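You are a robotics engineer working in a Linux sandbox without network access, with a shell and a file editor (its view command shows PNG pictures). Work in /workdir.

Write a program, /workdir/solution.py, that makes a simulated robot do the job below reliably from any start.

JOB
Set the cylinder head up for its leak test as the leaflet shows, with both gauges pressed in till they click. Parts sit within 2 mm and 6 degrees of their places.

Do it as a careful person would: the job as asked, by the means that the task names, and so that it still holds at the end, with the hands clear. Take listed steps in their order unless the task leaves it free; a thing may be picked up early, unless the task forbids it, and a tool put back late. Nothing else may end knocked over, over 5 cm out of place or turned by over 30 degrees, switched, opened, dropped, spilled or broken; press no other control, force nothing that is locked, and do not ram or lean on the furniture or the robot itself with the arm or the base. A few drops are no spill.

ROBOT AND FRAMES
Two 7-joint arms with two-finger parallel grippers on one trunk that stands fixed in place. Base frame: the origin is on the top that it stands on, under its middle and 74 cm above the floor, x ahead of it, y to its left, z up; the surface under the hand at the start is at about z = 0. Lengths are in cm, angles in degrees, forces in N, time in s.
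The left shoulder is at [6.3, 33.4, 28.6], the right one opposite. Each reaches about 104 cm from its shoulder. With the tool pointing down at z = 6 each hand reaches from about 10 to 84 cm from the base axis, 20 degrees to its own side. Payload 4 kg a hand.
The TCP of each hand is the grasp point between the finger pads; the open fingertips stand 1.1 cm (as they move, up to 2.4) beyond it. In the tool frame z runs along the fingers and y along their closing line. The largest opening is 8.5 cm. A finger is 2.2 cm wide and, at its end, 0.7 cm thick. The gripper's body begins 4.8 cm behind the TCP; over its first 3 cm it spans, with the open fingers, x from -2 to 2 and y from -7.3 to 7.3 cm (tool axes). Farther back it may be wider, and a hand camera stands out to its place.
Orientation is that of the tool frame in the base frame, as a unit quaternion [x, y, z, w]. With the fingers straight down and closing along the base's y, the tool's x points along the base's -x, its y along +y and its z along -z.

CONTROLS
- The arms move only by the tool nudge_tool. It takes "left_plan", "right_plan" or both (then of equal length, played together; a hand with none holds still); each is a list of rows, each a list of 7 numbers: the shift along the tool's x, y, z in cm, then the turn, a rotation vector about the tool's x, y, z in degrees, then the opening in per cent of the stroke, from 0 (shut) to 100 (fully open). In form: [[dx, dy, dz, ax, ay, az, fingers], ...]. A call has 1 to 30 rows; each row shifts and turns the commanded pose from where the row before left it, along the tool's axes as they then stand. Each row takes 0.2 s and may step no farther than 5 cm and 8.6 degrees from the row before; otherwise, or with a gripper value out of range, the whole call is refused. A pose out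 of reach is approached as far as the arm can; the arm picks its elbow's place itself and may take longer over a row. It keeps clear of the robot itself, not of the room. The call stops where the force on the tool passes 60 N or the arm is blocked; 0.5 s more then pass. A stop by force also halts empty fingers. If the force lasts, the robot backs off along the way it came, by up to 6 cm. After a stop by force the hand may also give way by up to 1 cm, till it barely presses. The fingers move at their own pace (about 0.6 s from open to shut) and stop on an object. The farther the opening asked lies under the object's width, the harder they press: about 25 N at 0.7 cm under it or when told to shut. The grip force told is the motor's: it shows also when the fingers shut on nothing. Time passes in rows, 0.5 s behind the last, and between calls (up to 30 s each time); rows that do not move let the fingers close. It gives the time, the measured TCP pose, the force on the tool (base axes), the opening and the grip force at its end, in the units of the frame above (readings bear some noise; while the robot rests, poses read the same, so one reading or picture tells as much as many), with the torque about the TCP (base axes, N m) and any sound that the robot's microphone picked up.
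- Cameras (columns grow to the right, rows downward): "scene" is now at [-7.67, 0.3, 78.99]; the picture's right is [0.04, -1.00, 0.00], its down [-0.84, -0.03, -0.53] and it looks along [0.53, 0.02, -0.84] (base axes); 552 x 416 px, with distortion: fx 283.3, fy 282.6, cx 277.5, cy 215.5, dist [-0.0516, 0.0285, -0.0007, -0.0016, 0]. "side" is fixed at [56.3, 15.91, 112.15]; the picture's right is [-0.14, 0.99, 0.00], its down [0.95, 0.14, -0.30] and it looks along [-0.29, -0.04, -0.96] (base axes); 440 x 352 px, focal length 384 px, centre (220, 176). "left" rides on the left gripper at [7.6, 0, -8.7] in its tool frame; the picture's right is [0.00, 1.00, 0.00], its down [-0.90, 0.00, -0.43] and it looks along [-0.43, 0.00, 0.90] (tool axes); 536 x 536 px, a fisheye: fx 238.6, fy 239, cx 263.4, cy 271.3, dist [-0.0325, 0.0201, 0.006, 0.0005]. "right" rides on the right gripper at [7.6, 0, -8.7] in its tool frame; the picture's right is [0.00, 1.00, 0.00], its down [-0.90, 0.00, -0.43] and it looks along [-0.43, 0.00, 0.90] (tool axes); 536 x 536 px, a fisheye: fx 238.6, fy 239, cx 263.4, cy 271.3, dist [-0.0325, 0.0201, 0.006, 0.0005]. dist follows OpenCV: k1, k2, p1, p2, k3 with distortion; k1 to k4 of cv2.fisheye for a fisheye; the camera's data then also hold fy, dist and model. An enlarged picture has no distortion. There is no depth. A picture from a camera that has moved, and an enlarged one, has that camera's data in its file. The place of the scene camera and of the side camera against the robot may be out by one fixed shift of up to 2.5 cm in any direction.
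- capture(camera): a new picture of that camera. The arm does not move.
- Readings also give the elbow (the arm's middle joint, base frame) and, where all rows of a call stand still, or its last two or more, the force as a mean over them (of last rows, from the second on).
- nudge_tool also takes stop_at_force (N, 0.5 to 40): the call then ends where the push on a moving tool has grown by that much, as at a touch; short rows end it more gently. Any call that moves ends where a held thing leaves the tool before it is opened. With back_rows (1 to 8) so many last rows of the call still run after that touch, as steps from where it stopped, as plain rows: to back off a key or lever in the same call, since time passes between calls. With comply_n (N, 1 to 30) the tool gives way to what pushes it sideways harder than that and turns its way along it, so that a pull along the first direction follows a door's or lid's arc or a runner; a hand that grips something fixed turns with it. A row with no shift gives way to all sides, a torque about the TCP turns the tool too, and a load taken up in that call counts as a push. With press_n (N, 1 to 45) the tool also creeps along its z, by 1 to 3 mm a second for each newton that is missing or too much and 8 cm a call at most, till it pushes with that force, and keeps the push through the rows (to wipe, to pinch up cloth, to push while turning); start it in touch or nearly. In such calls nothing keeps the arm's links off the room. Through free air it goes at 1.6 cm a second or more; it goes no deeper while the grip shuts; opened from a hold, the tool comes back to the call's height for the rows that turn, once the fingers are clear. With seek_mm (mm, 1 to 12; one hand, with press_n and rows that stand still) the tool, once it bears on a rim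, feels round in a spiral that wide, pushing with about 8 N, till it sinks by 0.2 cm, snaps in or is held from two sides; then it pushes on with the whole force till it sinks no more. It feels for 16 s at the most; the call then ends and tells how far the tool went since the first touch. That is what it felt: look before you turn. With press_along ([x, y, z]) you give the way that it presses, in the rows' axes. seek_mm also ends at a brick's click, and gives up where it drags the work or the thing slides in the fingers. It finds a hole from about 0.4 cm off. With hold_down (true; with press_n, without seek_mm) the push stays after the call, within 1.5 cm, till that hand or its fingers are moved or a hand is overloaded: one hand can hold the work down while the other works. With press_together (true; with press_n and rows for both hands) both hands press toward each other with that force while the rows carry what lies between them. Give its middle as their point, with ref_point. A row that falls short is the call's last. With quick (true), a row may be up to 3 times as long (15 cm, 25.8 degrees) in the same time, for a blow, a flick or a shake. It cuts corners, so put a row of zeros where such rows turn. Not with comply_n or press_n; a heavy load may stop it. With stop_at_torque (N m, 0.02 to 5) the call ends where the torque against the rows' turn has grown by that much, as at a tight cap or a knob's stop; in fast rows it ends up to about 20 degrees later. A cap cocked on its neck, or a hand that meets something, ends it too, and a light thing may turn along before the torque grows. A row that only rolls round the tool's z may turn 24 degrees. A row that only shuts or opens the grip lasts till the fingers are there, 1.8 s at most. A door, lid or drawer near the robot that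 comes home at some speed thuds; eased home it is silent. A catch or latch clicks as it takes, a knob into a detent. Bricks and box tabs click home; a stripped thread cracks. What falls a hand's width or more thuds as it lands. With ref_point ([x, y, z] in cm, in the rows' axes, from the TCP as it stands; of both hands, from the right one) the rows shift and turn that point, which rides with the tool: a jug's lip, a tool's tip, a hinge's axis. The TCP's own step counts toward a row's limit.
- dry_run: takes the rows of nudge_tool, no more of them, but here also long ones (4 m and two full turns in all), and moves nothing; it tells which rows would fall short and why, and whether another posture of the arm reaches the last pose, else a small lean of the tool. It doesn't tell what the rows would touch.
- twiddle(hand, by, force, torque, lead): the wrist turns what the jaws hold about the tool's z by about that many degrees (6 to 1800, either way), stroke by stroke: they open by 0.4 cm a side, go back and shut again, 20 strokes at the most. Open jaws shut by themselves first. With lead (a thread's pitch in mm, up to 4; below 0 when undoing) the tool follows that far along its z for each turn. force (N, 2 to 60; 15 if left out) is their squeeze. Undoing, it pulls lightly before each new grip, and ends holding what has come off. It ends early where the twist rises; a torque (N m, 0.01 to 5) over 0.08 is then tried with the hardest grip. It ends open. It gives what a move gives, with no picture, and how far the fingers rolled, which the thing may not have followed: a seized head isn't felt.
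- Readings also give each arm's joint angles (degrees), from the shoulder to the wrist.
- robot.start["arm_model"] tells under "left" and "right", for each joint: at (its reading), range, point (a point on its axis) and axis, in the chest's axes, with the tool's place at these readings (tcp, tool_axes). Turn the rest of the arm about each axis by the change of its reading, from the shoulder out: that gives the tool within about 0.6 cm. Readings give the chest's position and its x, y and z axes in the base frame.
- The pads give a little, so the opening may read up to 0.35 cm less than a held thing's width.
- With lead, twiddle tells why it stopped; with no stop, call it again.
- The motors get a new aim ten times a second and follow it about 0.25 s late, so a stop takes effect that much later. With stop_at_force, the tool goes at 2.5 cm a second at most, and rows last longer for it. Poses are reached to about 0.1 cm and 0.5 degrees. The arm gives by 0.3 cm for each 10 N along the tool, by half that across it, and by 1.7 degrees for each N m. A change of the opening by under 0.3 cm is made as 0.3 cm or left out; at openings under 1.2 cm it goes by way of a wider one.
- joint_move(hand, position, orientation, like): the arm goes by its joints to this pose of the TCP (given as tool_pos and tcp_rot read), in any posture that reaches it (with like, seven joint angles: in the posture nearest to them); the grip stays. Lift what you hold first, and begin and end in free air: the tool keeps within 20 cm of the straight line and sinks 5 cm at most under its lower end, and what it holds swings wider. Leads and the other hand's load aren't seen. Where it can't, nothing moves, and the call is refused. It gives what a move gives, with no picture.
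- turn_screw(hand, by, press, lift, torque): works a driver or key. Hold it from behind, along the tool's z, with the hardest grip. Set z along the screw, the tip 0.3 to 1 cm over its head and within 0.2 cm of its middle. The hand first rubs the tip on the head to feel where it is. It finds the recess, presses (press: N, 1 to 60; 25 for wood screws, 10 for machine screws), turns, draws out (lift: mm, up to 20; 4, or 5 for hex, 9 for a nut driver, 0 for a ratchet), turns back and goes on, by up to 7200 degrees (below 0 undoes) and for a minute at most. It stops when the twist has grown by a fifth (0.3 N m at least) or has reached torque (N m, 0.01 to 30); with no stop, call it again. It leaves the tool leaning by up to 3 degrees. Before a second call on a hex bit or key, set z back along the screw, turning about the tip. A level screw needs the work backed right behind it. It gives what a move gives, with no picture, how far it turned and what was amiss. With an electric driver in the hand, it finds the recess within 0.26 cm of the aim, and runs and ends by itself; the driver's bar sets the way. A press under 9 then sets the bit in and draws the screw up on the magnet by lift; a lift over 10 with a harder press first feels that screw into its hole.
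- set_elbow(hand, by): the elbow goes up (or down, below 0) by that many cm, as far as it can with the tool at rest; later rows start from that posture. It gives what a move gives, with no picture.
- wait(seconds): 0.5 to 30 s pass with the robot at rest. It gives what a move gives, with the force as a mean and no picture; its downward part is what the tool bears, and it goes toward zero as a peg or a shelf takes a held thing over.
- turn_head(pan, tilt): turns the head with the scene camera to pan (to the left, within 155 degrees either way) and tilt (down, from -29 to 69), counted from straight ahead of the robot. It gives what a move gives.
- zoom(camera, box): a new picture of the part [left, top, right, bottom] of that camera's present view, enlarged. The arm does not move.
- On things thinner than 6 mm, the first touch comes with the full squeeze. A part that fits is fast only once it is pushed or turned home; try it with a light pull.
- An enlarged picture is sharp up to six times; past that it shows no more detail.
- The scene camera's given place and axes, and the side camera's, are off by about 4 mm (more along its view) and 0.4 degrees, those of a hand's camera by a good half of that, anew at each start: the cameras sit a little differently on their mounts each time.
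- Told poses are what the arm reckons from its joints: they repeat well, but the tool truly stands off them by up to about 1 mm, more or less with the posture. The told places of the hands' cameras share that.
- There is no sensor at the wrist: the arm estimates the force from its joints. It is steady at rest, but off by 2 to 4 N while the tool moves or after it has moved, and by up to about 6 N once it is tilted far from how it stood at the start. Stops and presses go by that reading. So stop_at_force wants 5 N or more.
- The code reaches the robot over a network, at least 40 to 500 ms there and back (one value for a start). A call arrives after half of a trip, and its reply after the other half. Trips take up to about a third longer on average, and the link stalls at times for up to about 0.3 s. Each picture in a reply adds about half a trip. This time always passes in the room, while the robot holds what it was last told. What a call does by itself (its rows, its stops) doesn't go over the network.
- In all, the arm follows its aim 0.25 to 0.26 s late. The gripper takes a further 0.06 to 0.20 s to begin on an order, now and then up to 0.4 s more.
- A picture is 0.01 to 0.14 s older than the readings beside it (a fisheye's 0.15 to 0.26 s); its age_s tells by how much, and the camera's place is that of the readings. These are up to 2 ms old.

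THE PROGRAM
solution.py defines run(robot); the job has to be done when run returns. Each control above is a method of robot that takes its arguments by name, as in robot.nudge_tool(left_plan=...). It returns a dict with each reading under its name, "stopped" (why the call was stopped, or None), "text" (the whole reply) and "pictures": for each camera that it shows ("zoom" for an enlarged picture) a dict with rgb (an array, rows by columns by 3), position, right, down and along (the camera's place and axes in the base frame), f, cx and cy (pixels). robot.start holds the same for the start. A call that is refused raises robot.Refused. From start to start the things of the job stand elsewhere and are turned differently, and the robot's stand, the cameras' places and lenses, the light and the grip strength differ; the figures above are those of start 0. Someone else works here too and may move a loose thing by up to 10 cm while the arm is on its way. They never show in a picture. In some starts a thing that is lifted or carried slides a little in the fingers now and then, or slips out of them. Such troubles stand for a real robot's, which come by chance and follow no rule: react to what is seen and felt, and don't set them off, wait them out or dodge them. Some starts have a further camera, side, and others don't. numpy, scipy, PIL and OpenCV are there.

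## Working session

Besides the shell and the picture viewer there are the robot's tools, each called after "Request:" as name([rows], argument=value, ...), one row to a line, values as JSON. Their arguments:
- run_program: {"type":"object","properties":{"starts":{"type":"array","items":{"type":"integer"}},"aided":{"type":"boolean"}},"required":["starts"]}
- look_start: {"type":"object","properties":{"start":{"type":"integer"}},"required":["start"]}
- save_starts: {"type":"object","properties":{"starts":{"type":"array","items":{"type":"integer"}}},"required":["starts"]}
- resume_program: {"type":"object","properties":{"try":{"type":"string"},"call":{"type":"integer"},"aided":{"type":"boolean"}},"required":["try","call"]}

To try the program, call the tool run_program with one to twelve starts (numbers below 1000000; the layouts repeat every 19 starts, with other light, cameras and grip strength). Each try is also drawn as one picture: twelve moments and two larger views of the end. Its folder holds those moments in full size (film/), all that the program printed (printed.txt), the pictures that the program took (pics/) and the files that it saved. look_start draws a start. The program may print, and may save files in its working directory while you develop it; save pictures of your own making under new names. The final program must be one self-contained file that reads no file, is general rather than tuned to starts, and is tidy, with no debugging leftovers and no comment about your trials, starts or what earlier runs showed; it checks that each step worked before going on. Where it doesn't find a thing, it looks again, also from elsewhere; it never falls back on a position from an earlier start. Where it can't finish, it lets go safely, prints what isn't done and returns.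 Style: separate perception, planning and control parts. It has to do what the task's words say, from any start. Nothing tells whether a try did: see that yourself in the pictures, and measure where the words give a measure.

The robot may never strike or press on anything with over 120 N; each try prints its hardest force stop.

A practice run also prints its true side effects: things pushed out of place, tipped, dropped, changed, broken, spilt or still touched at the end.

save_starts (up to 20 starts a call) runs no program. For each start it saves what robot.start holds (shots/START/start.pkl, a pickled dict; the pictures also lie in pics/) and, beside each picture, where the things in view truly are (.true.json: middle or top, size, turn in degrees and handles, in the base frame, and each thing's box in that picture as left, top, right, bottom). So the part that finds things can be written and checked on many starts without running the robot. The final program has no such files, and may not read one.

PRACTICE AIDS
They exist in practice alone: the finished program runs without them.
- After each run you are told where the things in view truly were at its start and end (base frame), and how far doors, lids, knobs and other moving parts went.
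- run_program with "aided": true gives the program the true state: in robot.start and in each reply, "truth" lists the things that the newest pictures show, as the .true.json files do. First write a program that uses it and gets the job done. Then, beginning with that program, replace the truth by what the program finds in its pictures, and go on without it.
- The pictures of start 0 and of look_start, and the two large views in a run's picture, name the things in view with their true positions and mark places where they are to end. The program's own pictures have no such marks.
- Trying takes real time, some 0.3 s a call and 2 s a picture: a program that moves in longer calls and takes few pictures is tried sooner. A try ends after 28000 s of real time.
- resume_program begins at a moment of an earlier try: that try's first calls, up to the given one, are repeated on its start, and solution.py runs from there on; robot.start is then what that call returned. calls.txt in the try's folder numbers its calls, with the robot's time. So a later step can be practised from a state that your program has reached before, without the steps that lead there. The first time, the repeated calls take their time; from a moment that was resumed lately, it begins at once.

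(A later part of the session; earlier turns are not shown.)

```bash
cd /workdir && sed -n 961,1400p lib.py
```

```text
    return fit([view], part.shape, part.pose, doubt, screens_of(things), about=pose(part.middle))


def register(view, thing, screens):
    """The view with its camera set right by a thing whose place is known, and how well that shows in it."""
    shifts = grid(spread(-0.36, 0.36, 0.06), spread(-0.36, 0.36, 0.06), [0])
    scores = rough_scores([view], thing.shape, shifted(thing.pose, shifts), 0.05, view.robot + screens, 1)
    doubt, likeliest = (0.2, 0.2, 0.06, 0.1, 0.1, 0.3), shifts[np.argmax(scores - 0.3 * dot(shifts, shifts))]
    seen = best_of(fit([view], thing.shape, shifted(thing.pose, shift), doubt, screens, (0.12, 0.1, 0.06))
                   for shift in (0 * Z, likeliest))
    return view.moved(thing.pose @ inverse(seen.pose)) if seen.score > FAINT else view, seen.score


def in_hand(views, shape, guess, pads):
    """A held part near where it was last seen; failing that, after it has slid and turned between the pads."""
    doubt, random = np.array([0.3, 0.1, 0.3, 2, 5, 2]), np.random.default_rng(0)
    best = fit(views, shape, guess, doubt * (0.3 if len(views) == 1 else 0.7), (), (0.3, 0.2, 0.1, 0.06), about=pads)
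    for scatter in (1, 2.5, 6):
        if best.score > 0.7:
            break
        moves = small_pose(random.normal(size=(int(600 * scatter), 6)) * scatter * doubt * (1, 0.2, 1, 0.5, 1.5, 0.5))
        seeds = pads @ moves @ inverse(pads) @ guess
        scores = sum(rough_scores([view], shape, seeds, 0.12, view.robot, 1) for view in views)
        slid = best_of(fit(views, shape, seed, doubt, (), (0.3, 0.2, 0.1, 0.06), about=pads)
                       for seed in distinct(shape, seeds, scores, 0.3, 8)[0])
        if slid.score > best.score + 0.08:
            best = slid
    return best


def in_place(views, shape, home, highest, screens):
    """The part that stands at its home or straight over it; the first view looks down on it."""
    doubt, reaches = (0.08, 0.08, 0.3, 1, 1, 0.5), (0.25, 0.15, 0.1, 0.06)
    found = [fit(views, shape, shifted(home, rise * Z), doubt, screens, reaches) for rise in spread(0, highest, 0.4)]
    best = max(found, key=lambda part: part.score - 0.15 * (part.pose[2, 3] > home[2, 3] + 0.2))
    if shape in SEATS:
        empty = fit(views[:1], EMPTY_SEAT, home, (0.1, 0.1, 0.02, 0.1, 0.1, 0.1), (), (0.15, 0.08))
        best.score *= empty.score <= 0.55
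    return best

# =============================================================================
# Planning: arm postures and free paths
# =============================================================================

HANDS = ("left", "right")
FREE_AIR = 1.8                      # the least gap that a move by the joints keeps
MAST = cylinder(4.5, 0, 85, pose((0, 0, 0), turn(Y, -4)))
TABLE = Box((-200, -200, -50), (200, 200, 0))
UNKNOWN_ROOM = [Box((-200, -200, -50), (-20, 200, 200)), Box((-200, -200, 88), (200, 200, 200))]


def other(hand):
    return HANDS[hand == "left"]


@functools.lru_cache(None)
def hand_points(opening, step=0.4):
    """Points on the hand's surface, closer together on the fingers than on the body."""
    fingers = [solid.skin(step * (1 if i % 4 < 2 else 2)) for i, solid in enumerate(finger_solids(opening))]
    return np.vstack(fingers + [solid.skin(max(3 * step, 2.0)) for solid in HAND_BODY])


@functools.lru_cache(None)
def skin_of(shape, step=0.6):
    return np.vstack([solid.skin(step) for solid in shape.solids])


def euler_zyz(rotation):
    """Both sets of z-y-z angles of a stack of rotations."""
    first = np.stack([np.arctan2(rotation[..., 1, 2], rotation[..., 0, 2]),
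                      np.arccos(np.clip(rotation[..., 2, 2], -1, 1)),
                      np.arctan2(rotation[..., 2, 1], -rotation[..., 2, 0])], -1)
    return first, first * (1, -1, 1) + (np.pi, 0, np.pi)


class Arm:
    """One arm's kinematics, and its links as balls along the lines between its joints."""

    SWIVELS = np.radians(np.arange(-105, 106, 15))
    LINKS = ((1, 3, 5.8), (3, 5, 5.0), (5, 6, 4.4))     # from joint, to joint, radius

    def __init__(self, start, hand):
        model, chest = start["arm_model"][hand], pose(start["chest position"], np.transpose(start["chest axes"]))
        points = carry(chest, np.vstack([model["point"], model["tcp"]]))
        axes = unit(np.vstack([model["axis"], model["tool_axes"]])) @ chest[:3, :3].T
        for i, reading in enumerate(model["at"]):
            back = turn(axes[i], -reading)
            points[i + 1:] = (points[i + 1:] - points[i]) @ back.T + points[i]
            axes[i + 1:] = axes[i + 1:] @ back.T
        self.points, self.axes, self.tool_axes = points, axes[:7], axes[7:].T
        self.low, self.high = np.transpose(model["range"])
        self.low[1] = -50                       # the arm is not to reach over backwards
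        self.shoulder = np.array([*points[0, :2], points[1, 2]])
        self.lengths = np.diff(points[[1, 3, 5, 7], 2])
        self.column = cylinder(4.9, 0, self.shoulder[2] + 4, pose(self.shoulder * (1, 1, 0)))

    def chain(self, postures):
        """The joints' places and the tool's pose for each of a stack of postures."""
        postures = np.atleast_2d(postures)
        rotation, places = np.eye(3), [np.tile(self.points[0], (len(postures), 1))]
        for i in range(7):
            rotation = rotation @ turn(self.axes[i], postures[:, i])
            places.append(places[-1] + rotation @ (self.points[i + 1] - self.points[i]))
        return np.stack(places, 1), pose(places[-1], rotation @ self.tool_axes)

    def reaches(self, tools):
        span = norm(tools[..., :3, 3] - self.lengths[2] * tools[..., :3, 2] - self.shoulder)
        return (span > 26.0) & (span < 71.5)

    def postures(self, tools):
        """The postures (K x N x 7) that pass through N nearby tool poses inside the joints' ranges."""
        if not self.reaches(tools).all():
            return np.zeros((0, len(tools), 7))
        upper, fore, last = self.lengths
        to_wrist = tools[:, :3, 3] - last * tools[:, :3, 2] - self.shoulder
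        span, way = norm(to_wrist)[:, None], unit(to_wrist)
        bend = np.arccos((span ** 2 - upper ** 2 - fore ** 2) / (2 * upper * fore))
        along = (upper ** 2 - fore ** 2 + span ** 2) / (2 * span)
        up, swivel = unit(Z - way[:, 2:] * way), self.SWIVELS[:, None, None]
        out = np.cos(swivel) * up + np.sin(swivel) * np.cross(way, up)
        elbow = along * way + np.sqrt(upper ** 2 - along ** 2) * out
        upper_axes = frame(elbow, to_wrist - elbow)
        wrist = np.swapaxes(upper_axes @ turn(Y, np.degrees(bend[:, 0])), -1, -2) @ tools[:, :3, :3] @ self.tool_axes.T
        bend = np.broadcast_to(bend, elbow.shape[:2] + (1,))
        angles = np.vstack([np.concatenate([a, bend, b], -1) for a in euler_zyz(upper_axes) for b in euler_zyz(wrist)])
        angles = (np.degrees(angles) * np.sign(self.axes.sum(1)) + 180) % 360 - 180
        inside = (self.room(angles) > (9, 6, 9, 1, 9, 5, 9)).all((1, 2))
        return angles[inside & (np.abs(np.diff(angles, axis=1)) < 50).all((1, 2))]

    def room(self, postures):
        return np.minimum(postures - self.low, self.high - postures)

    def exact(self, posture, tool):
        """The posture near a rough one that puts the tool just at a pose."""
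        for _ in range(6):
            tools = self.chain(np.vstack([posture, posture + 0.01 * np.eye(7)]))[1]
            error = np.hstack([tools[:, :3, 3] - tool[:3, 3], 0.3 * rotvec(tools[:, :3, :3] @ tool[:3, :3].T)])
            slope = (error[1:] - error[0]).T / 0.01
            posture = posture - slope.T @ np.linalg.solve(slope @ slope.T + 1e-4 * np.eye(6), error[0])
        return posture

    def link_gaps(self, postures, solids):
        """The gap between the links and the nearest solid in each posture."""
        joints, share = self.chain(postures)[0], np.linspace(0, 1, 9)[:, None, None]
        gaps = [clearance(joints[:, a] + share * (joints[:, b] - joints[:, a]), solids, 14).min(0) - radius
                for a, b, radius in self.LINKS]
        own = clearance(joints[:, 5:7], [self.column], 14).min(1) - 5.2
        return np.min(gaps + [own, (clearance(joints[:, [3, 5]], solids, 14) - (7, 5.6)).min(1)], 0)

    def solids(self, posture, opening):
        joints, tools = self.chain(posture)
        links = [cylinder(radius + 1.0, -5, norm(joints[0, b] - joints[0, a]) + 5,
                          pose(joints[0, a], frame(joints[0, b] - joints[0, a]))) for a, b, radius in self.LINKS]
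        return links + [self.column] + [solid.grown(1.5).at(tools[0]) for solid in HAND_BODY + finger_solids(opening)]


class Space:
    """Where one arm may go, with the points of its hand and of what that holds."""

    def __init__(self, arm, posture, solids, points):
        self.arm, self.posture, self.solids, self.points = arm, np.array(posture), solids, points

    def gaps(self, tools, points=None, enough=4.0):
        points = self.points if points is None else points
        return clearance(carry(tools, points), self.solids + [self.arm.column], enough).min(-1)

    def best_postures(self, tools, since=None):
        """The clear postures through these tool poses, the handiest first, with their costs."""
        postures = self.arm.postures(np.array(tools))
        if not len(postures):
            return postures, np.zeros(0)
        flat = postures.reshape(-1, 7)
        gaps = self.arm.link_gaps(flat, self.solids).reshape(len(postures), -1).min(1)
        elbows = self.arm.chain(postures[:, 0])[0][:, 3, 2]
        travel = np.abs(postures[:, 0] - (self.posture if since is None else since))
        cramp = np.maximum(np.array([30, 20, 30, 8, 30, 20, 30]) - self.arm.room(postures).min(1), 0).sum(1)
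        twist = np.maximum(np.abs(postures[:, 0, [0, 2, 4]]) - 70, 0).sum(1)
        costs = (0.015 * twist + 0.03 * cramp + 0.2 * np.maximum(5 - gaps, 0) + 0.03 * np.maximum(62 - elbows, 0)
                 + 0.004 * travel.max(1) + 0.001 * travel.sum(1)
                 + 0.003 * np.abs(np.diff(postures, axis=1)).sum((1, 2)))
        order = [i for i in np.argsort(costs) if gaps[i] > 1.0]
        return postures[order], costs[order]

    def margins(self, postures):
        tools = self.arm.chain(postures)[1]
        return np.minimum(self.gaps(tools), self.arm.link_gaps(postures, self.solids) + 1.0)

    def is_free(self, start, end):
        """Whether the straight way by the joints keeps clear, the more so the farther from its ends."""
        travel, ends = np.abs(end - start).max(), self.margins(np.array([start, end]))
        share = spread(0, 1, 2.5 / max(travel, 2.5))[:, None]
        postures = start + share * (end - start)
        least = np.minimum(ends - 0.2 * np.abs(ends) - 0.05, FREE_AIR)
        wanted = np.minimum((least + 0.03 * travel * np.hstack([share, 1 - share])).min(1), 3.0)
        return all((self.margins(postures[i::4]) > wanted[i::4]).all() for i in (2, 0, 1, 3) if len(postures) > i)

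    def path(self, goal):
        """Postures that lead to a goal by straight, free ways; None where none is found."""
        if self.margins(goal[None])[0] < 0.25:
            return None
        if self.is_free(self.posture, goal):
            return self.straightened([self.posture, goal])
        random, trees = np.random.default_rng(0), [[[self.posture]], [[goal]]]
        for attempt in range(300):
            via = self.posture + random.uniform(-0.1, 1.1) * (goal - self.posture)
            via = np.clip(via + random.normal(size=7) * (12 + attempt / 5), self.arm.low + 10, self.arm.high - 10)
            if self.margins(via[None])[0] < 3:
                continue
            ways = []
            for tree in trees:
                nearest = sorted(tree, key=lambda way: len(way) * 30 + np.abs(way[-1] - via).max())[:3]
                way = next((way + [via] for way in nearest if self.is_free(way[-1], via)), None)
                if way:
                    tree.append(way)
                    ways.append(way)
            if len(ways) == 2:
                return self.straightened(ways[0] + ways[1][-2::-1])
        return None

    def straightened(self, way):
        """The way's later postures, with more between where the tool would swing wide or dip."""
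        result = []
        for start, end in zip(way, way[1:]):
            share = np.linspace(0, 1, 13)[:, None]
            places = self.arm.chain(start + share * (end - start))[1][:, :3, 3]
            wide = norm(places - places[0] - share * (places[-1] - places[0])).max() > 15
            if wide or places[:, 2].min() < places[[0, -1], 2].min() - 3.5:
                result += self.straightened([start, (start + end) / 2, end])
            else:
                result.append(end)
        return result


def look_poses(space, mount, target, way, distance, roll=None):
    """Tool poses and postures from which the camera sees a target along about that way, the best first."""
    found = []
    for lean, further in ((0, 0), (10, 0), (0, 6), (20, 3), (30, 8)):
        for about in np.arange(0, 360, 60 if lean else 360):
            along = frame(way) @ turn(Z, about) @ turn(X, lean) @ Z
            rolls = np.arange(0, 360, 30.0)
            rotations = frame(along, -X) @ turn(Z, rolls)
            tools = pose(target - (distance + further) * along - rotations @ mount[:3, 3], rotations)
            for tool, turned, free in zip(tools, rolls, space.gaps(tools) > 3):
                off = 0 if roll is None else abs((turned - roll + 180) % 360 - 180)
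                postures, costs = space.best_postures([tool]) if free and off < 50 else ([], [])
                if len(costs):
                    found.append((costs[0] + 0.02 * off, tool, postures[0, 0]))
        if len(found) > 1:
            break
    return [entry[1:] for entry in sorted(found, key=lambda entry: entry[0])]



# =============================================================================
# Planning: where each part belongs, and how to take it and put it down
# =============================================================================

@dataclass(eq=False)
class Place:
    """Where a part belongs; heights count up from where it is home."""
    shape: object
    base: object            # the shape that it sits on
    home: np.ndarray        # its pose in that shape's frame
    clear: float            # the height at which it is clear of the base
    entry: float            # the height at which it meets its hole
    short: float            # the height from which it may be let go
    play: float             # how far off the middle its hole still catches it
    feel: float             # the force on the way in that counts as being blocked
    push: float             # the force that it is pushed home with


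PLACES = ([Place(shape, HEAD, pose((x, y, VALVE_TIP)), DECK - VALVE_TIP, GUIDE - VALVE_TIP, 4.2, 0.3, 8, 8)
           for shape in SEATS for x, y in SEATS[shape]]
          + [Place(DOWEL, HEAD, pose((x, y, DECK - 1.0)), 1.0, 1.0, 0.3, 0.15, 14, 16) for x, y in DOWEL_HOLES]
          + [Place(PLATE, HEAD, pose(DECK * Z), 1.6, 1.6, 0.0, 0.15, 12, 16)]
          + [Place(GAUGE, PLATE, pose((x, y, BOSS_TOP - 1.4)), 1.4, 1.4, 0.0, 0.2, 14, 30) for x, y in BOSSES])

HOVER = 3.0                 # how far over a place the straight moves begin
LAST_BIT = 2.5              # how far the hand goes along its fingers on its way to a part
BEARINGS = pose(rotation=turn(Z, np.arange(0, 360, 45)))        # the ways round in which a part is set aside


@dataclass(eq=False)
class Grip:
    """A way to hold a shape: the tool's pose in the shape's frame, and the width between the pads."""
    tool: np.ndarray
    width: float
    cost: float = 0.0
    firm: bool = True       # fit to put the part in its place; the others only serve to set it aside


def grips(shape, low, high, width, heights, pitches, bites, cost=0.0, firm=True):
    """Grips across the part of a shape between two heights, leaning by each pitch from its axis."""
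    line_ = np.linspace(low * Z, high * Z, 27)
    others = [solid for solid in shape.solids if solid.high[1] > width / 2 + 0.1]
    for height, pitch, bite, side in grid(heights, pitches, bites, (0, -0.5, 0.5)):
        tool = pose(height * Z, turn(Y, 180 + pitch)) @ pose((side, 0, bite - fingertip(width)))
        x, _, z = carry(inverse(tool), line_).T
        inside = np.minimum(PAD_HALF - np.abs(x), fingertip(width) - z)
        touch = np.mean(inside > 0.1) * (high - low)
        way_in = tool @ pose(-np.outer((0, 0.5, 1, 2, 3), Z))
        free = min(clearance(carry(way_in, hand_points(width + 0.6)), others).min(),
                   clearance(carry(tool, hand_points(width)), others).min())
        if free > 0.25 and inside.max() > 0.22 and touch > min(0.8, 0.9 * (high - low)):
            blind = max(0, 35 - abs(pitch - 45)) if shape in SEATS and firm else 0
            yield Grip(tool, width, cost + 0.008 * abs(pitch) + 0.04 * blind + 0.2 * abs(side)
                       + max(0, 0.8 - inside.max()), firm)


def pinches(shape, bite, sides):
    """Grips from the side on the two end faces of a turned shape's widest section."""
    radius, low, high = shape.sections[-1]
    for way, side, spin in grid((1, -1), either_way(sides), (0, 7.5)):
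        place = (radius - bite + fingertip(high - low), side, (low + high) / 2)
        tool = pose(rotation=turn(Z, spin)) @ pose(place, frame(-X, way * Y))
        yield Grip(tool, high - low, 2.3 + 0.6 * side ** 2, firm=False)


def either_way(values):
    return sorted({sign * value for value in values for sign in (1, -1)}, key=abs)


@functools.lru_cache(None)
def grips_of(shape):
    steep, flat = either_way(range(0, 76, 15)), either_way(range(45, 136, 15))
    if shape is PLATE:
        return list(grips(shape, 1.5, 4.5, 2.0, [3.4], either_way((0, 15, 30)), [1.2]))
    if shape is GAUGE:
        return [*grips(shape, 2.6, 4.4, 4.16, [3.6], steep, (0.5, 0.9)), *pinches(shape, 1.1, (0, 0.7)),
                *grips(shape, 2.6, 4.4, 4.16, [3.4], either_way((90, 120, 135, 150)), [0.7], firm=False)]
    if shape is DOWEL:
        return [*grips(shape, 0.13, 2.47, 1.16, (1.7, 2.1), steep + [-85, 85], (0.1, 0.22, 0.35)),
                *pinches(shape, 0.9, (0, 0.5, 0.85))]
    return [*grips(shape, 8.5, 8.8, 2 * shape.radius, [8.65], steep, (0.5, 0.9)),
            *grips(shape, 0.5, 7.3, 0.53, (6.6, 5.5, 4.4, 3.5, 2.6, 1.5), flat, [0.4], firm=False),
            *pinches(shape, 0.5, (0, 0.6, 1.0, 1.35))]


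def spins(shape):
    """The turns that leave a shape as it is."""
    turns = pose(rotation=turn(Z, (0, 180) if shape is PLATE else np.arange(0, 360, 15)))
    return np.vstack([turns, turns @ pose(shape.length * Z, turn(X, 180))]) if shape is DOWEL else turns


def levelled(shape, where):
    """The same pose of a turned shape, with its y level."""
    return where if shape is PLATE else pose(where[:3, 3], frame(where[:3, 2], Z + 0.001 * X))


def release_width(grip):
    """How far the fingers open to let go; shut ones, which only press, stay shut."""
    return grip.width + (1.0 if grip.firm else 1.6) if grip.width else 0.0


@dataclass
class Put:
    """The part's pose when home, the height over that at which it is let go, and where the way in begins."""
    home: np.ndarray
    short: float
    hover: np.ndarray
    posture: np.ndarray
    cost: float


def plan_puts(space, shape, grip, homes, clear, most_short, lean=93):
    """Ways to put a held part down at one of some poses with the tool leaning by no more than that, the best first."""
    homes = (homes[:, None] @ spins(shape)).reshape(-1, 4, 4)
    tools = homes @ grip.tool
    keep = (angle(tools[:, :3, 2], -Z) < lean) & (np.abs(tools[:, 2, 1]) < 0.4) & space.arm.reaches(tools)
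    homes, tools, points = homes[keep], tools[keep], hand_points(release_width(grip), 0.8)
    shorts = np.full(len(tools), np.inf)
    for short in spread(0, most_short, 0.3):
        unsolved = np.flatnonzero(np.isinf(shorts))
        if len(unsolved):
            shorts[unsolved[space.gaps(shifted(tools[unsolved], short * Z), points, 1.0) > 0.25]] = short
    found = []
    for home, tool, short in zip(homes, tools, shorts):
        way = [shifted(tool, (clear + HOVER) * Z), shifted(tool, min(short, most_short) * Z)]
        postures, costs = space.best_postures(way) if np.isfinite(short) else ([], [])
        if len(costs) and space.gaps(way[0], points) > 1.5:
            room = space.gaps(way[1], hand_points(0, 0.8)[-200:], 3.0)
            found.append(Put(home, short, way[0], postures[0, 0],
                             costs[0] + 0.5 * short / (most_short + 0.1) + 0.2 * (3 - room)))
    return sorted(found, key=lambda put: put.cost)[:5]


def plan_insertions(space, place, home, grip):
    return plan_puts(space, place.shape, grip, home[None], place.clear, place.short) if grip.firm else []


def free_spots(space, part, boards):
    """Spots on the bench around the boards that have room for a part; first the handy ones near the first board."""
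    spots = grid(spread(21, 60, 3), spread(-60, 60, 3), [0])
    spots = spots[np.min([norm(spots - board.middle) for board in boards], 0) < 21]
    room = clearance(spots + Z, [solid for solid in space.solids if solid is not TABLE] + [space.arm.column], 11)
    span = norm((spots - space.arm.shoulder)[:, :2])
    order = np.argsort(0.1 * norm(spots - part.middle) + 5 * (norm(spots - boards[0].middle) > 21)
                       + np.abs(span - np.clip(span, 36, 68)) - room)
    return spots[order[room[order] > part.shape.length / 2 + 2]]


def plan_hanging_puts(space, part, grip, boards):
    """Ways to let go of a part that has turned in the fingers, as it hangs and with its lowest point on the bench."""
    hanging = Thing(part.shape, pose(rotation=turn(Y, 180)) @ inverse(grip.tool))
    foot = hanging.middle * (1, 1, 0) + carry(hanging.pose, skin_of(part.shape, 0.3))[:, 2].min() * Z
    resting = BEARINGS @ shifted(hanging.pose, -foot)
    puts = (plan_puts(space, part.shape, grip, pose(site) @ resting, 1.5, 3.0, 40)
            for site in free_spots(space, part, boards)[::3])
    return next(filter(None, puts), [])


def plan_set_downs(space, part, grip, boards, drop):
    """Ways to set a part aside from no higher than `drop`.

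    The plate goes back to where it was.  Gauges and dowels are stood up if that can be done; a dowel may be let go
    leaning a little, as it rights itself.
    """
    shape = part.shape
    if shape is PLATE:
        return plan_puts(space, shape, grip, part.pose[None], 1.0, drop)
    spots = free_spots(space, part, boards)[:12:3]
    standing, leaning = (pose()[None], drop / 3, 93, 0), (BEARINGS @ pose(0.06 * Z, turn(Y, 8)), drop / 3, 93, 0)
    lying = BEARINGS @ lying_pose(shape), drop, 53 + 10 * drop, 6 * (shape is DOWEL)
    upright = {DOWEL: [standing, leaning], GAUGE: [standing]}.get(shape, []) if grip.firm else []
    for resting, most_short, lean, cost in upright + [lying]:
        for site in spots:
            puts = plan_puts(space, shape, grip, pose(site) @ resting, 1.5, most_short, lean)
            if puts:
                return [replace(put, cost=put.cost + cost) for put in puts]
    return []


@dataclass
class Pick:
    """How to take a part: the tool's pose at it, the opening on the way in and the way out."""
    part: Thing
    grip: Grip
    tool: np.ndarray
    opening: float
    standoff: np.ndarray
```

```bash
cd /workdir && sed -n 1401,1820p lib.py
```

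```text
    lift: np.ndarray
    posture: np.ndarray
    cost: float


def distance_between(a, b):
    return clearance(carry(a.pose, skin_of(a.shape, 0.3)), b.solids(), 20).min()


def burdens(part, loose, things):
    """The loose parts that lie on this one."""
    def lies_on(thing):
        skin = carry(thing.pose, skin_of(thing.shape, 0.3))
        gaps = clearance(skin, part.solids())
        return gaps.min() < 0.3 and clearance(skin[gaps.argmin()] + 0.5 * Z, part.solids()) > gaps.min() + 0.3

    return [thing for thing in loose if thing is not part and hole_of(thing, things) is None and lies_on(thing)]


def holds(space, part, grips_, failed):
    """The grips on a part for which the hand has room, as (cost, grip, tool, opening), the best first."""
    found = []
    for grip in grips_:
        tools = levelled(part.shape, part.pose) @ spins(part.shape) @ grip.tool
        tools = tools[(tools[:, 2, 2] < -0.35) & (np.abs(tools[:, 2, 1]) < 0.6) & space.arm.reaches(tools)]
        shut = space.gaps(tools, hand_points(grip.width), 1.0)
        tools, shut = tools[shut > 0.08], shut[shut > 0.08]
        for play in (0.8, 0.3):
            points = hand_points(grip.width + 2 * play)
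            gaps = np.min([shut] + [space.gaps(tools @ pose(-back * Z), points, 1.0) for back in (0, 1.5, 3.5)], 0)
            costs = (grip.cost + 1.5 * (0.8 - np.minimum(gaps, 0.8)) + 0.3 / (gaps + 0.2) + (0.8 - play)
                     + 0.5 * (1 + tools[:, 2, 2]) + np.abs(tools[:, 2, 1])
                     + sum(2 * np.exp(-norm((tools - tool)[:, :3].reshape(-1, 12)) ** 2) for tool in failed))
            found += [(costs[i], grip, tools[i], grip.width + 2 * play) for i in np.flatnonzero(gaps > 0.08)]
            tools, shut = tools[gaps < 0.6], shut[gaps < 0.6]
    return sorted(found, key=lambda entry: entry[0])


def way_in(space, tool, opening):
    """The nearest pose in free air from which the hand can go on to a part, the last bit along its fingers."""
    for way in unit([-Z, *(0.5 * turn(Z, np.arange(0, 360, 60)) @ X - Z)]):
        tools = tool @ pose(np.outer(np.arange(0.5, 12), way) - LAST_BIT * Z)
        gaps = space.gaps(tools, hand_points(opening, 0.8), 2.0)
        free = 3 + np.flatnonzero(gaps[3:] > 1.6)
        if len(free) and gaps[:free[0]].min() > 0.1:
            return tools[free[0]]
    return None


def way_out(space, part, tool, width, overhangs):
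    """The shortest straight lift that takes a held part into free air past the solids that may overhang it."""
    skin = carry(inverse(tool) @ part.pose, skin_of(part.shape))
    upright = part.axis[2] > 0.99
    for way in [Z] if upright else unit([Z, Z - tool[:3, 2], *(Z + 0.7 * turn(Z, np.arange(0, 360, 45)) @ X)]):
        lengths = np.arange(0, 16.1, 1.0)
        tools = shifted(tool, np.outer(lengths, way))
        fingers = space.gaps(tools, hand_points(width, 0.8), 3.0)
        rub = clearance(carry(tools, skin), overhangs, 1.0).min(1)
        free = np.flatnonzero((np.minimum(fingers, space.gaps(tools, skin, 3.0)) > 2.4) & (lengths > 3))
        if len(free) and fingers[:free[0]].min() > 0.05 and rub[:free[0]].min() > min(rub[0], 0.1) - 0.15:
            return lengths[free[0]] * way
    return None


def plan_picks(space, part, grips_, overhangs, puts, failed, enough=6):
    """Ways to take a part, the best first; `puts` gives the ways to put it down from a grip."""
    found, put_cost = [], functools.lru_cache(None)(lambda grip: min([put.cost for put in puts(grip)] + [np.inf]))
    for cost, grip, tool, opening in holds(space, part, grips_, failed):
        if len(found) >= enough and cost > found[0].cost - 1.0 or len(found) >= 3 * enough:
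            break
        standoff = way_in(space, tool, opening) if len(space.best_postures([tool])[1]) else None
        if standoff is None:
            continue
        lift = way_out(space, part, tool, grip.width, overhangs) if np.isfinite(put_cost(grip)) else None
        postures, costs = ([], []) if lift is None else space.best_postures([standoff, tool, shifted(tool, lift)])
        if len(costs):
            cost += costs[0] + put_cost(grip)
            found.append(Pick(part, grip, tool, opening, standoff, lift, postures[0, 0], cost))
            found.sort(key=lambda pick: pick.cost)
    return found

# =============================================================================
# Control: the robot's hands and cameras
# =============================================================================

class Trouble(Exception):
    """A step did not work; the job looks again, first around the place given, and goes on from what it finds."""

    def __init__(self, what, where=None):
        super().__init__(what)
        self.where = where


class Body:
    """The robot's controls in terms of poses, with its newest readings."""

    def __init__(self, robot):
        self.robot, self.readings, self.clicks = robot, dict(robot.start), 0
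        self.arms = {hand: Arm(robot.start, hand) for hand in HANDS}
        pictures = robot.start["pictures"]
        self.lenses = {hand: pictures.get(hand) or robot.capture(camera=hand)["pictures"][hand] for hand in HANDS}
        self.told_mount = {hand: inverse(self.tool(hand)) @ camera_pose(self.lenses[hand]) for hand in HANDS}
        self.mount, self.metal = dict(self.told_mount), dict.fromkeys(HANDS, 200.0)
        self.asked = {hand: min(self.opening(hand), STROKE) for hand in HANDS}

    def call(self, control, **arguments):
        try:
            reply = getattr(self.robot, control)(**arguments)
        except self.robot.Refused as refusal:
            raise Trouble(f"{control} was refused: {refusal}") from refusal
        self.readings.update(reply)
        self.clicks += any(sound in str(reply.get("heard")) for sound in ("snap", "click"))
        return reply

    def tool(self, hand):
        return pose(self.readings[hand + "_tool_pos"], Rotation.from_quat(self.readings[hand + "_tcp_rot"]).as_matrix())

    def posture(self, hand):
        return np.array(self.readings[hand + "_joint angles"])

    def opening(self, hand):
        return self.readings[hand + "_opening"]

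    def solids(self, hand, body=HAND_BODY):
        return [solid.at(self.tool(hand)) for solid in finger_solids(self.opening(hand)) + body]

    def rows(self, hand, legs):
        """The rows that take the tool in straight lines through poses, each with its own step."""
        rows, last = [], self.tool(hand)
        for end, step in legs:
            start, (length, turned) = last, gap(last, end)
            count = int(max(length / step, turned / min(8.0, 4 * step))) + 1
            for i in range(count):
                now = between(start, end, (i + 1) / count)
                move, last = inverse(last) @ now, now
                rows.append([*move[:3, 3].tolist(), *rotvec(move[:3, :3]).tolist(), 100 * self.asked[hand] / STROKE])
        return rows

    def slide(self, hand, *legs, force):
        """Goes through each (pose, step) in a straight line, till it meets that force; tells whether it arrived."""
        rows = self.rows(hand, legs)
        for first in range(0, len(rows), 30):
            if self.call("nudge_tool", **{hand + "_plan": rows[first:first + 30]}, stop_at_force=force)["stopped"]:
                break
        length, turned = gap(self.tool(hand), legs[-1][0])
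        return length < 0.3 and turned < 2.5

    def set_opening(self, hand, width):
        self.asked[hand] = float(np.clip(width, 0, STROKE))
        self.call("nudge_tool", **{hand + "_plan": [[0, 0, 0, 0, 0, 0, 100 * self.asked[hand] / STROKE]]})

    def swing(self, hand, space, tool, posture):
        """Goes to a pose by the joints along a free path; tells whether it got there."""
        arm = self.arms[hand]
        way = space.path(arm.exact(posture, tool))
        for posture in way or ():
            goal = tool if posture is way[-1] else arm.chain(posture)[1][0]
            try:
                reply = self.call("joint_move", hand=hand, position=goal[:3, 3].tolist(), like=posture.tolist(),
                                  orientation=Rotation.from_matrix(goal[:3, :3]).as_quat().tolist())
            except Trouble:
                return False
            if reply["stopped"]:
                raise Trouble(f"the {hand} arm did not arrive: {reply['stopped']}", self.tool(hand)[:3, 3])
            if posture is not way[-1] and np.abs(self.posture(hand) - posture).max() > 25:
                return False
        return way is not None

    def rest(self, hand):
        """Waits till the arm has stopped swaying."""
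        for _ in range(5):
            before = self.tool(hand)
            self.call("wait", seconds=0.5)
            length, turned = gap(before, self.tool(hand))
            if length < 0.025 and turned < 0.08:
                break

    def view(self, hand, points, tiles=1, margin=0.0):
        """An enlarged picture of some points from that hand's camera, with the arm at rest."""
        points = (points[:, None] + margin * np.vstack([np.eye(3), -np.eye(3)])).reshape(-1, 3)
        boxes = zoom_boxes(self.lenses[hand], self.tool(hand) @ self.mount[hand], points, tiles)
        picture = stitch([self.call("zoom", camera=hand, box=box)["pictures"]["zoom"] for box in boxes])
        own = [solid.grown(0.06) for solid in self.solids(hand, [PALM]) + self.solids(other(hand))]
        return View(picture, camera_pose(picture) @ inverse(self.told_mount[hand]) @ self.mount[hand],
                    own + [arm.column for arm in self.arms.values()], self.metal[hand])


# =============================================================================
# Control: looking over the bench
# =============================================================================

KINDS = [{INTAKE: 4, EXHAUST: 4}, {PLATE: 1}, {GAUGE: 2}, {DOWEL: 2}]       # shapes that look alike, and how many
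BOARDS = {"left": VALVE_BOARD, "right": GAUGE_BOARD}
OUTWARD = {"left": np.array([1, 1, 1]), "right": np.array([1, -1, 1])}     # mirrors what is given for the left
SURVEY_WAYS = [(0, 0, -1), (0.4, 0.1, -1), (0, 0.45, -1), (-0.4, 0, -1), (0, -0.45, -1)]
TOUCH = 8                       # the force at which a move stops that should touch nothing


def hand_for(shape):
    return "left" if shape in SEATS else "right"


class Scout:
    """Looks at the bench with the hands' cameras and keeps what is known of it."""

    def __init__(self, body):
        self.body, self.things, self.placed = body, [], {}
        self.wall = Box((60, -200, -50), (150, 200, 200))
        self.unseen = {"all": Box((20, -60, 0), (75, 70, 28))}       # kept clear till it has been looked at
        self.calibrated, self.parked = set(), {}
        self.lost, self.unsearched = {}, []             # where parts slipped out, and what is left of a search

    def one(self, shape):
        return next(thing for thing in [*self.placed.values(), *self.things] if thing.shape is shape)

    def others(self, *parts):
        return [thing for thing in self.things if thing not in parts]

    def loose(self, *shapes):
        shapes = shapes or [shape for kind in KINDS for shape in kind]
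        return [thing for thing in self.things if thing.shape in shapes and thing not in self.placed.values()]

    def missing(self, kind):
        return {shape: count - sum(thing.shape is shape for thing in self.things) for shape, count in kind.items()}

    def home(self, place):
        return self.one(place.base).pose @ place.home

    def boards_for(self, part):
        """Both boards, first the one on the side where a part belongs."""
        side = hand_for(part.shape)
        return [self.one(BOARDS[hand]) for hand in (side, other(side))]

    def space(self, hand, without=(), load=np.zeros((0, 3))):
        body, far = self.body, other(hand)
        solids = ([TABLE, MAST, self.wall, *UNKNOWN_ROOM, *self.unseen.values()] + solids_of(self.others(*without))
                  + body.arms[far].solids(body.posture(far), STROKE))
        points = np.vstack([hand_points(round(body.opening(hand), 1), 0.8), load])
        return Space(body.arms[hand], body.posture(hand), solids, points)

    def aim(self, hand, target, way, distance, roll=None):
        """Points a hand's camera at a target; tells whether it could."""
        self.parked.pop(hand, None)
        poses = look_poses(self.space(hand), self.body.mount[hand], np.array(target), unit(way), distance, roll)
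        arrived = any(self.body.swing(hand, self.space(hand), tool, posture) for tool, posture in poses[:4])
        if arrived:
            self.body.rest(hand)
        return arrived

    def park(self, hand, watching=False):
        """Takes an idle hand out of the way: high over its side, or to where it sees the head from the side."""
        if self.parked.get(hand) is watching:
            return
        if watching and self.body.opening(hand) < 8:
            self.body.set_opening(hand, STROKE)
        if watching and self.aim(hand, self.one(HEAD).middle + 3 * Z, OUTWARD[hand] * (-0.3, -0.8, -0.5), 36):
            self.parked[hand] = True
        elif self.aim(hand, OUTWARD[hand] * (35, 52, 0), -Z, 52, 0):
            self.parked[hand] = False

    def look(self, hand, target, ways, distance, radius, tiles=1, rolls=None):
        """Views of a place along each of these ways that the hand can manage."""
        return [self.body.view(hand, circle(np.asarray(target, float), radius), tiles)
                for way, roll in zip(ways, rolls or [None] * len(ways)) if self.aim(hand, target, way, distance, roll)]

    def find_fixtures(self):
        """Finds the head, the boards and the leaflet from high above."""
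        body, views = self.body, []
        for hand in HANDS:
            body.slide(hand, (shifted(body.tool(hand), max(0.1, 38 - body.tool(hand)[2, 3]) * Z), 2), force=15)
        regions = {HEAD: ((12, -20), (50, 30)), VALVE_BOARD: ((10, 10), (50, 60)), GAUGE_BOARD: ((10, -55), (50, 0)),
                   LEAFLET: ((40, -20), (78, 40))}
        rounds = ([("right", (33, -28, 0)), ("left", (33, 30, 0)), ("left", (35, 5, 0))],
                  [("right", (28, -15, 0)), ("left", (28, 42, 0)), ("left", (42, 15, 0))])
        for targets in rounds:
            for hand, target in targets:
                if abs(target[1]) < 20:
                    self.park(other(hand))
                views += self.look(hand, target, [-Z], 48, 36, 2, [0])
            found = []
            for shape, (low, high) in regions.items():
                found.append(find_fixture(views, shape, low, high, found[:1]))
            if min(thing.score for thing in found) > 0.5:
                break
        if found[0].score < 0.4:
            raise Trouble("the cylinder head was not found")
        self.things = found
        x, y, _ = found[0].middle
        self.wall = Box((x + 39, -200, -50), (150, 200, 200))
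        self.unseen = {"left": Box((8, y + 14, 0), (60, y + 55, 9.5)), "right": Box((8, y - 55, 0), (60, y - 14, 7))}

    def calibrate(self, hand):
        """Finds how a hand's camera sits on its mount, and with it the head's exact pose."""
        self.park(other(hand))
        head = self.one(HEAD)
        views = self.look(hand, head.middle, [-Z, (0.35, 0, -1), -Z, (-0.2, 0, -1)], 23, 14, 1, [-60, 0, 60, 0])
        if len(views) < 3:
            raise Trouble(f"the {hand} camera cannot get a look at the head")
        fix, seen = calibrate(views, head)
        if seen.score < 0.5:
            raise Trouble("the head does not show clearly", head.middle)
        self.body.mount[hand] = self.body.mount[hand] @ fix
        head.pose = seen.pose
        self.body.metal[hand] = deck_colour(views, head)
        self.calibrated.add(hand)

    def follow(self, views, board):
        """Finds a board anew, in case it has been moved."""
        seen = find_fixture(views, board.shape, board.middle - 11, board.middle + 11, [self.one(HEAD)])
        if seen.score > 0.5:
            board.pose = seen.pose

    def survey(self, hand, middle, reach):
        """Looks at a place from five sides, and finds anew what stands there."""
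        self.make_room(hand, middle)
        views = self.look(hand, middle, SURVEY_WAYS, 14 + 0.9 * reach, reach, 2 if reach > 14 else 1)
        if len(views) < 3:
            return False
        for board in map(self.one, HOLES):
            if norm((board.middle - middle)[:2]) < max(reach - 12, 4):
                self.follow(views, board)
        for part in self.loose():
            if norm((part.middle - middle)[:2]) < reach - 2:
                seen = refit(views, (part.shape,), part.pose, self.others(part))
                part.pose = settled(seen, self.things)
                if seen.score < SURE - 0.1:
                    self.things.remove(part)
        for kind in KINDS:
            side = hand_for(list(kind)[0])
            due = side not in self.unseen or ((middle - self.one(HEAD).middle) * OUTWARD[side])[1] > 10
            if due and sum(self.missing(kind).values()) > 0:
                self.things += find_parts(views, self.missing(kind), middle, reach, self.things)
        self.sort_valves()
        return True

    def sort_valves(self):
        """Where there are too many valves of one kind and too few of the other, takes the least sure for that."""
        for shape, twin in TWIN.items():
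            while self.missing(KINDS[0])[shape] < 0 < self.missing(KINDS[0])[twin]:
                part = min(self.loose(shape), key=lambda part: part.margin)
                part.shape, part.margin = twin, -part.margin

    def make_room(self, hand, target):
        """Parks the other hand as near to the head as the work at a target allows."""
        own_side = ((target - self.one(HEAD).middle) * OUTWARD[hand])[1] > -13
        self.park(other(hand), bool(own_side))

    def survey_side(self, hand):
        if self.survey(hand, self.one(BOARDS[hand]).middle * (1, 1, 0), 24):
            self.unseen.pop(hand, None)

    def hiding_places(self, side):
        """The places around a side's board that its survey shows least well."""
        middle = self.one(BOARDS[side]).middle * (1, 1, 0)
        return [middle + OUTWARD[side] * offset for offset in ((-12, -8, 0), (-12, 10, 0), (11, 12, 0), (11, -10, 0))]

    def first_look(self, side):
        """Finds the parts that stand on one side of the head, unless that has been done."""
        if side not in self.unseen:
            return
        self.survey_side(side)
        for middle in self.hiding_places(side):
            if any(max(self.missing(kind).values()) > 0 for kind in KINDS if hand_for(list(kind)[0]) == side):
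                self.survey(side, middle, 15)

    def look_around(self, hand, where):
        """Looks again where something went wrong."""
        head, board = self.one(HEAD), self.one(BOARDS[hand])
        if where[2] > DECK - 2 and head.solids()[0].distance(where * (1, 1, 0) + Z) < 4:
            self.survey(hand, head.middle, 16)
        elif norm((where - board.middle)[:2]) < 16:
            self.survey_side(hand)
        else:
            self.survey(hand, where * (1, 1, 0), 16)

    def search_plan(self, shape):
        """Surveys that cover the bench with each hand, outwards from where a part of that shape may have been lost."""
        starts = np.array(self.lost.get(shape) or [self.one(BOARDS[hand_for(shape)]).middle])
        offsets = [0 * Z, *grid((-14, 14), range(-48, 49, 24), [-DECK]),
                   *grid((-28, 0, 28), either_way((14, 36, 58)), [-DECK])]
        places = [(self.one(HEAD).middle + offset, 16) for offset in offsets]
        places += [(self.one(board).middle * (1, 1, 0), 24) for board in HOLES]
        plan = [(hand, middle, reach) for middle, reach in places for hand in HANDS]
        return sorted(plan, key=lambda step: norm((starts - step[1])[:, :2]).min()
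                      + 25 * ((step[1] * OUTWARD[step[0]])[1] <= 0))

    def search(self, shape):
        """Goes on over the bench till a loose part of that shape is found."""
        self.unsearched = self.unsearched or self.search_plan(shape)
        while self.unsearched and not self.loose(shape):
            self.survey(*self.unsearched.pop(0))
        return self.loose(shape)

    def both_views(self, hand, base, points, screens):
        """Views of a place from the working hand and from the watching one, both set right by the base under it."""
        self.body.rest(hand)
        cameras = [hand] + [other(hand)] * bool(self.parked.get(other(hand)))
        placed = [part for part in self.placed.values() if part is not base]
        screens = screens + [solid.grown(0.3) for solid in solids_of(placed)]
        own, *watching = [register(self.body.view(camera, points, margin=1.0 + 2 * (camera != hand)), base, screens)
                          for camera in cameras]
        return [own[0]] + [view for view, score in watching if score > FAINT]

    def inspect(self, hand, place, way):
        """The part at a place as a look from above shows it; None where there is none."""
        home, head, base = self.home(place), self.one(HEAD), self.one(place.base)
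        top = carry(home, place.shape.middle) * (1, 1, 0) + (DECK + 2 * (place.base is PLATE)) * Z
        radius = 14 if place.shape is PLATE else 5
        self.make_room(hand, head.middle)
        if not self.aim(hand, top, way, 15 + radius):
            raise Trouble(f"the {hand} camera cannot get a look at the head")
        views = self.both_views(hand, base, circle(top, radius), [])
        casting = block(6.5, 12.5, 0, (SEAT if place.shape in SEATS else DECK) - 0.05, head.pose)
        seen = in_place(views, place.shape, home, place.entry + 0.2, [casting] if base is head else screens_of([base]))
        return seen if seen.score > FAINT and norm((seen.pose - home)[:2, 3]) < 0.4 else None


# =============================================================================
# Control: handling the parts
# =============================================================================
```

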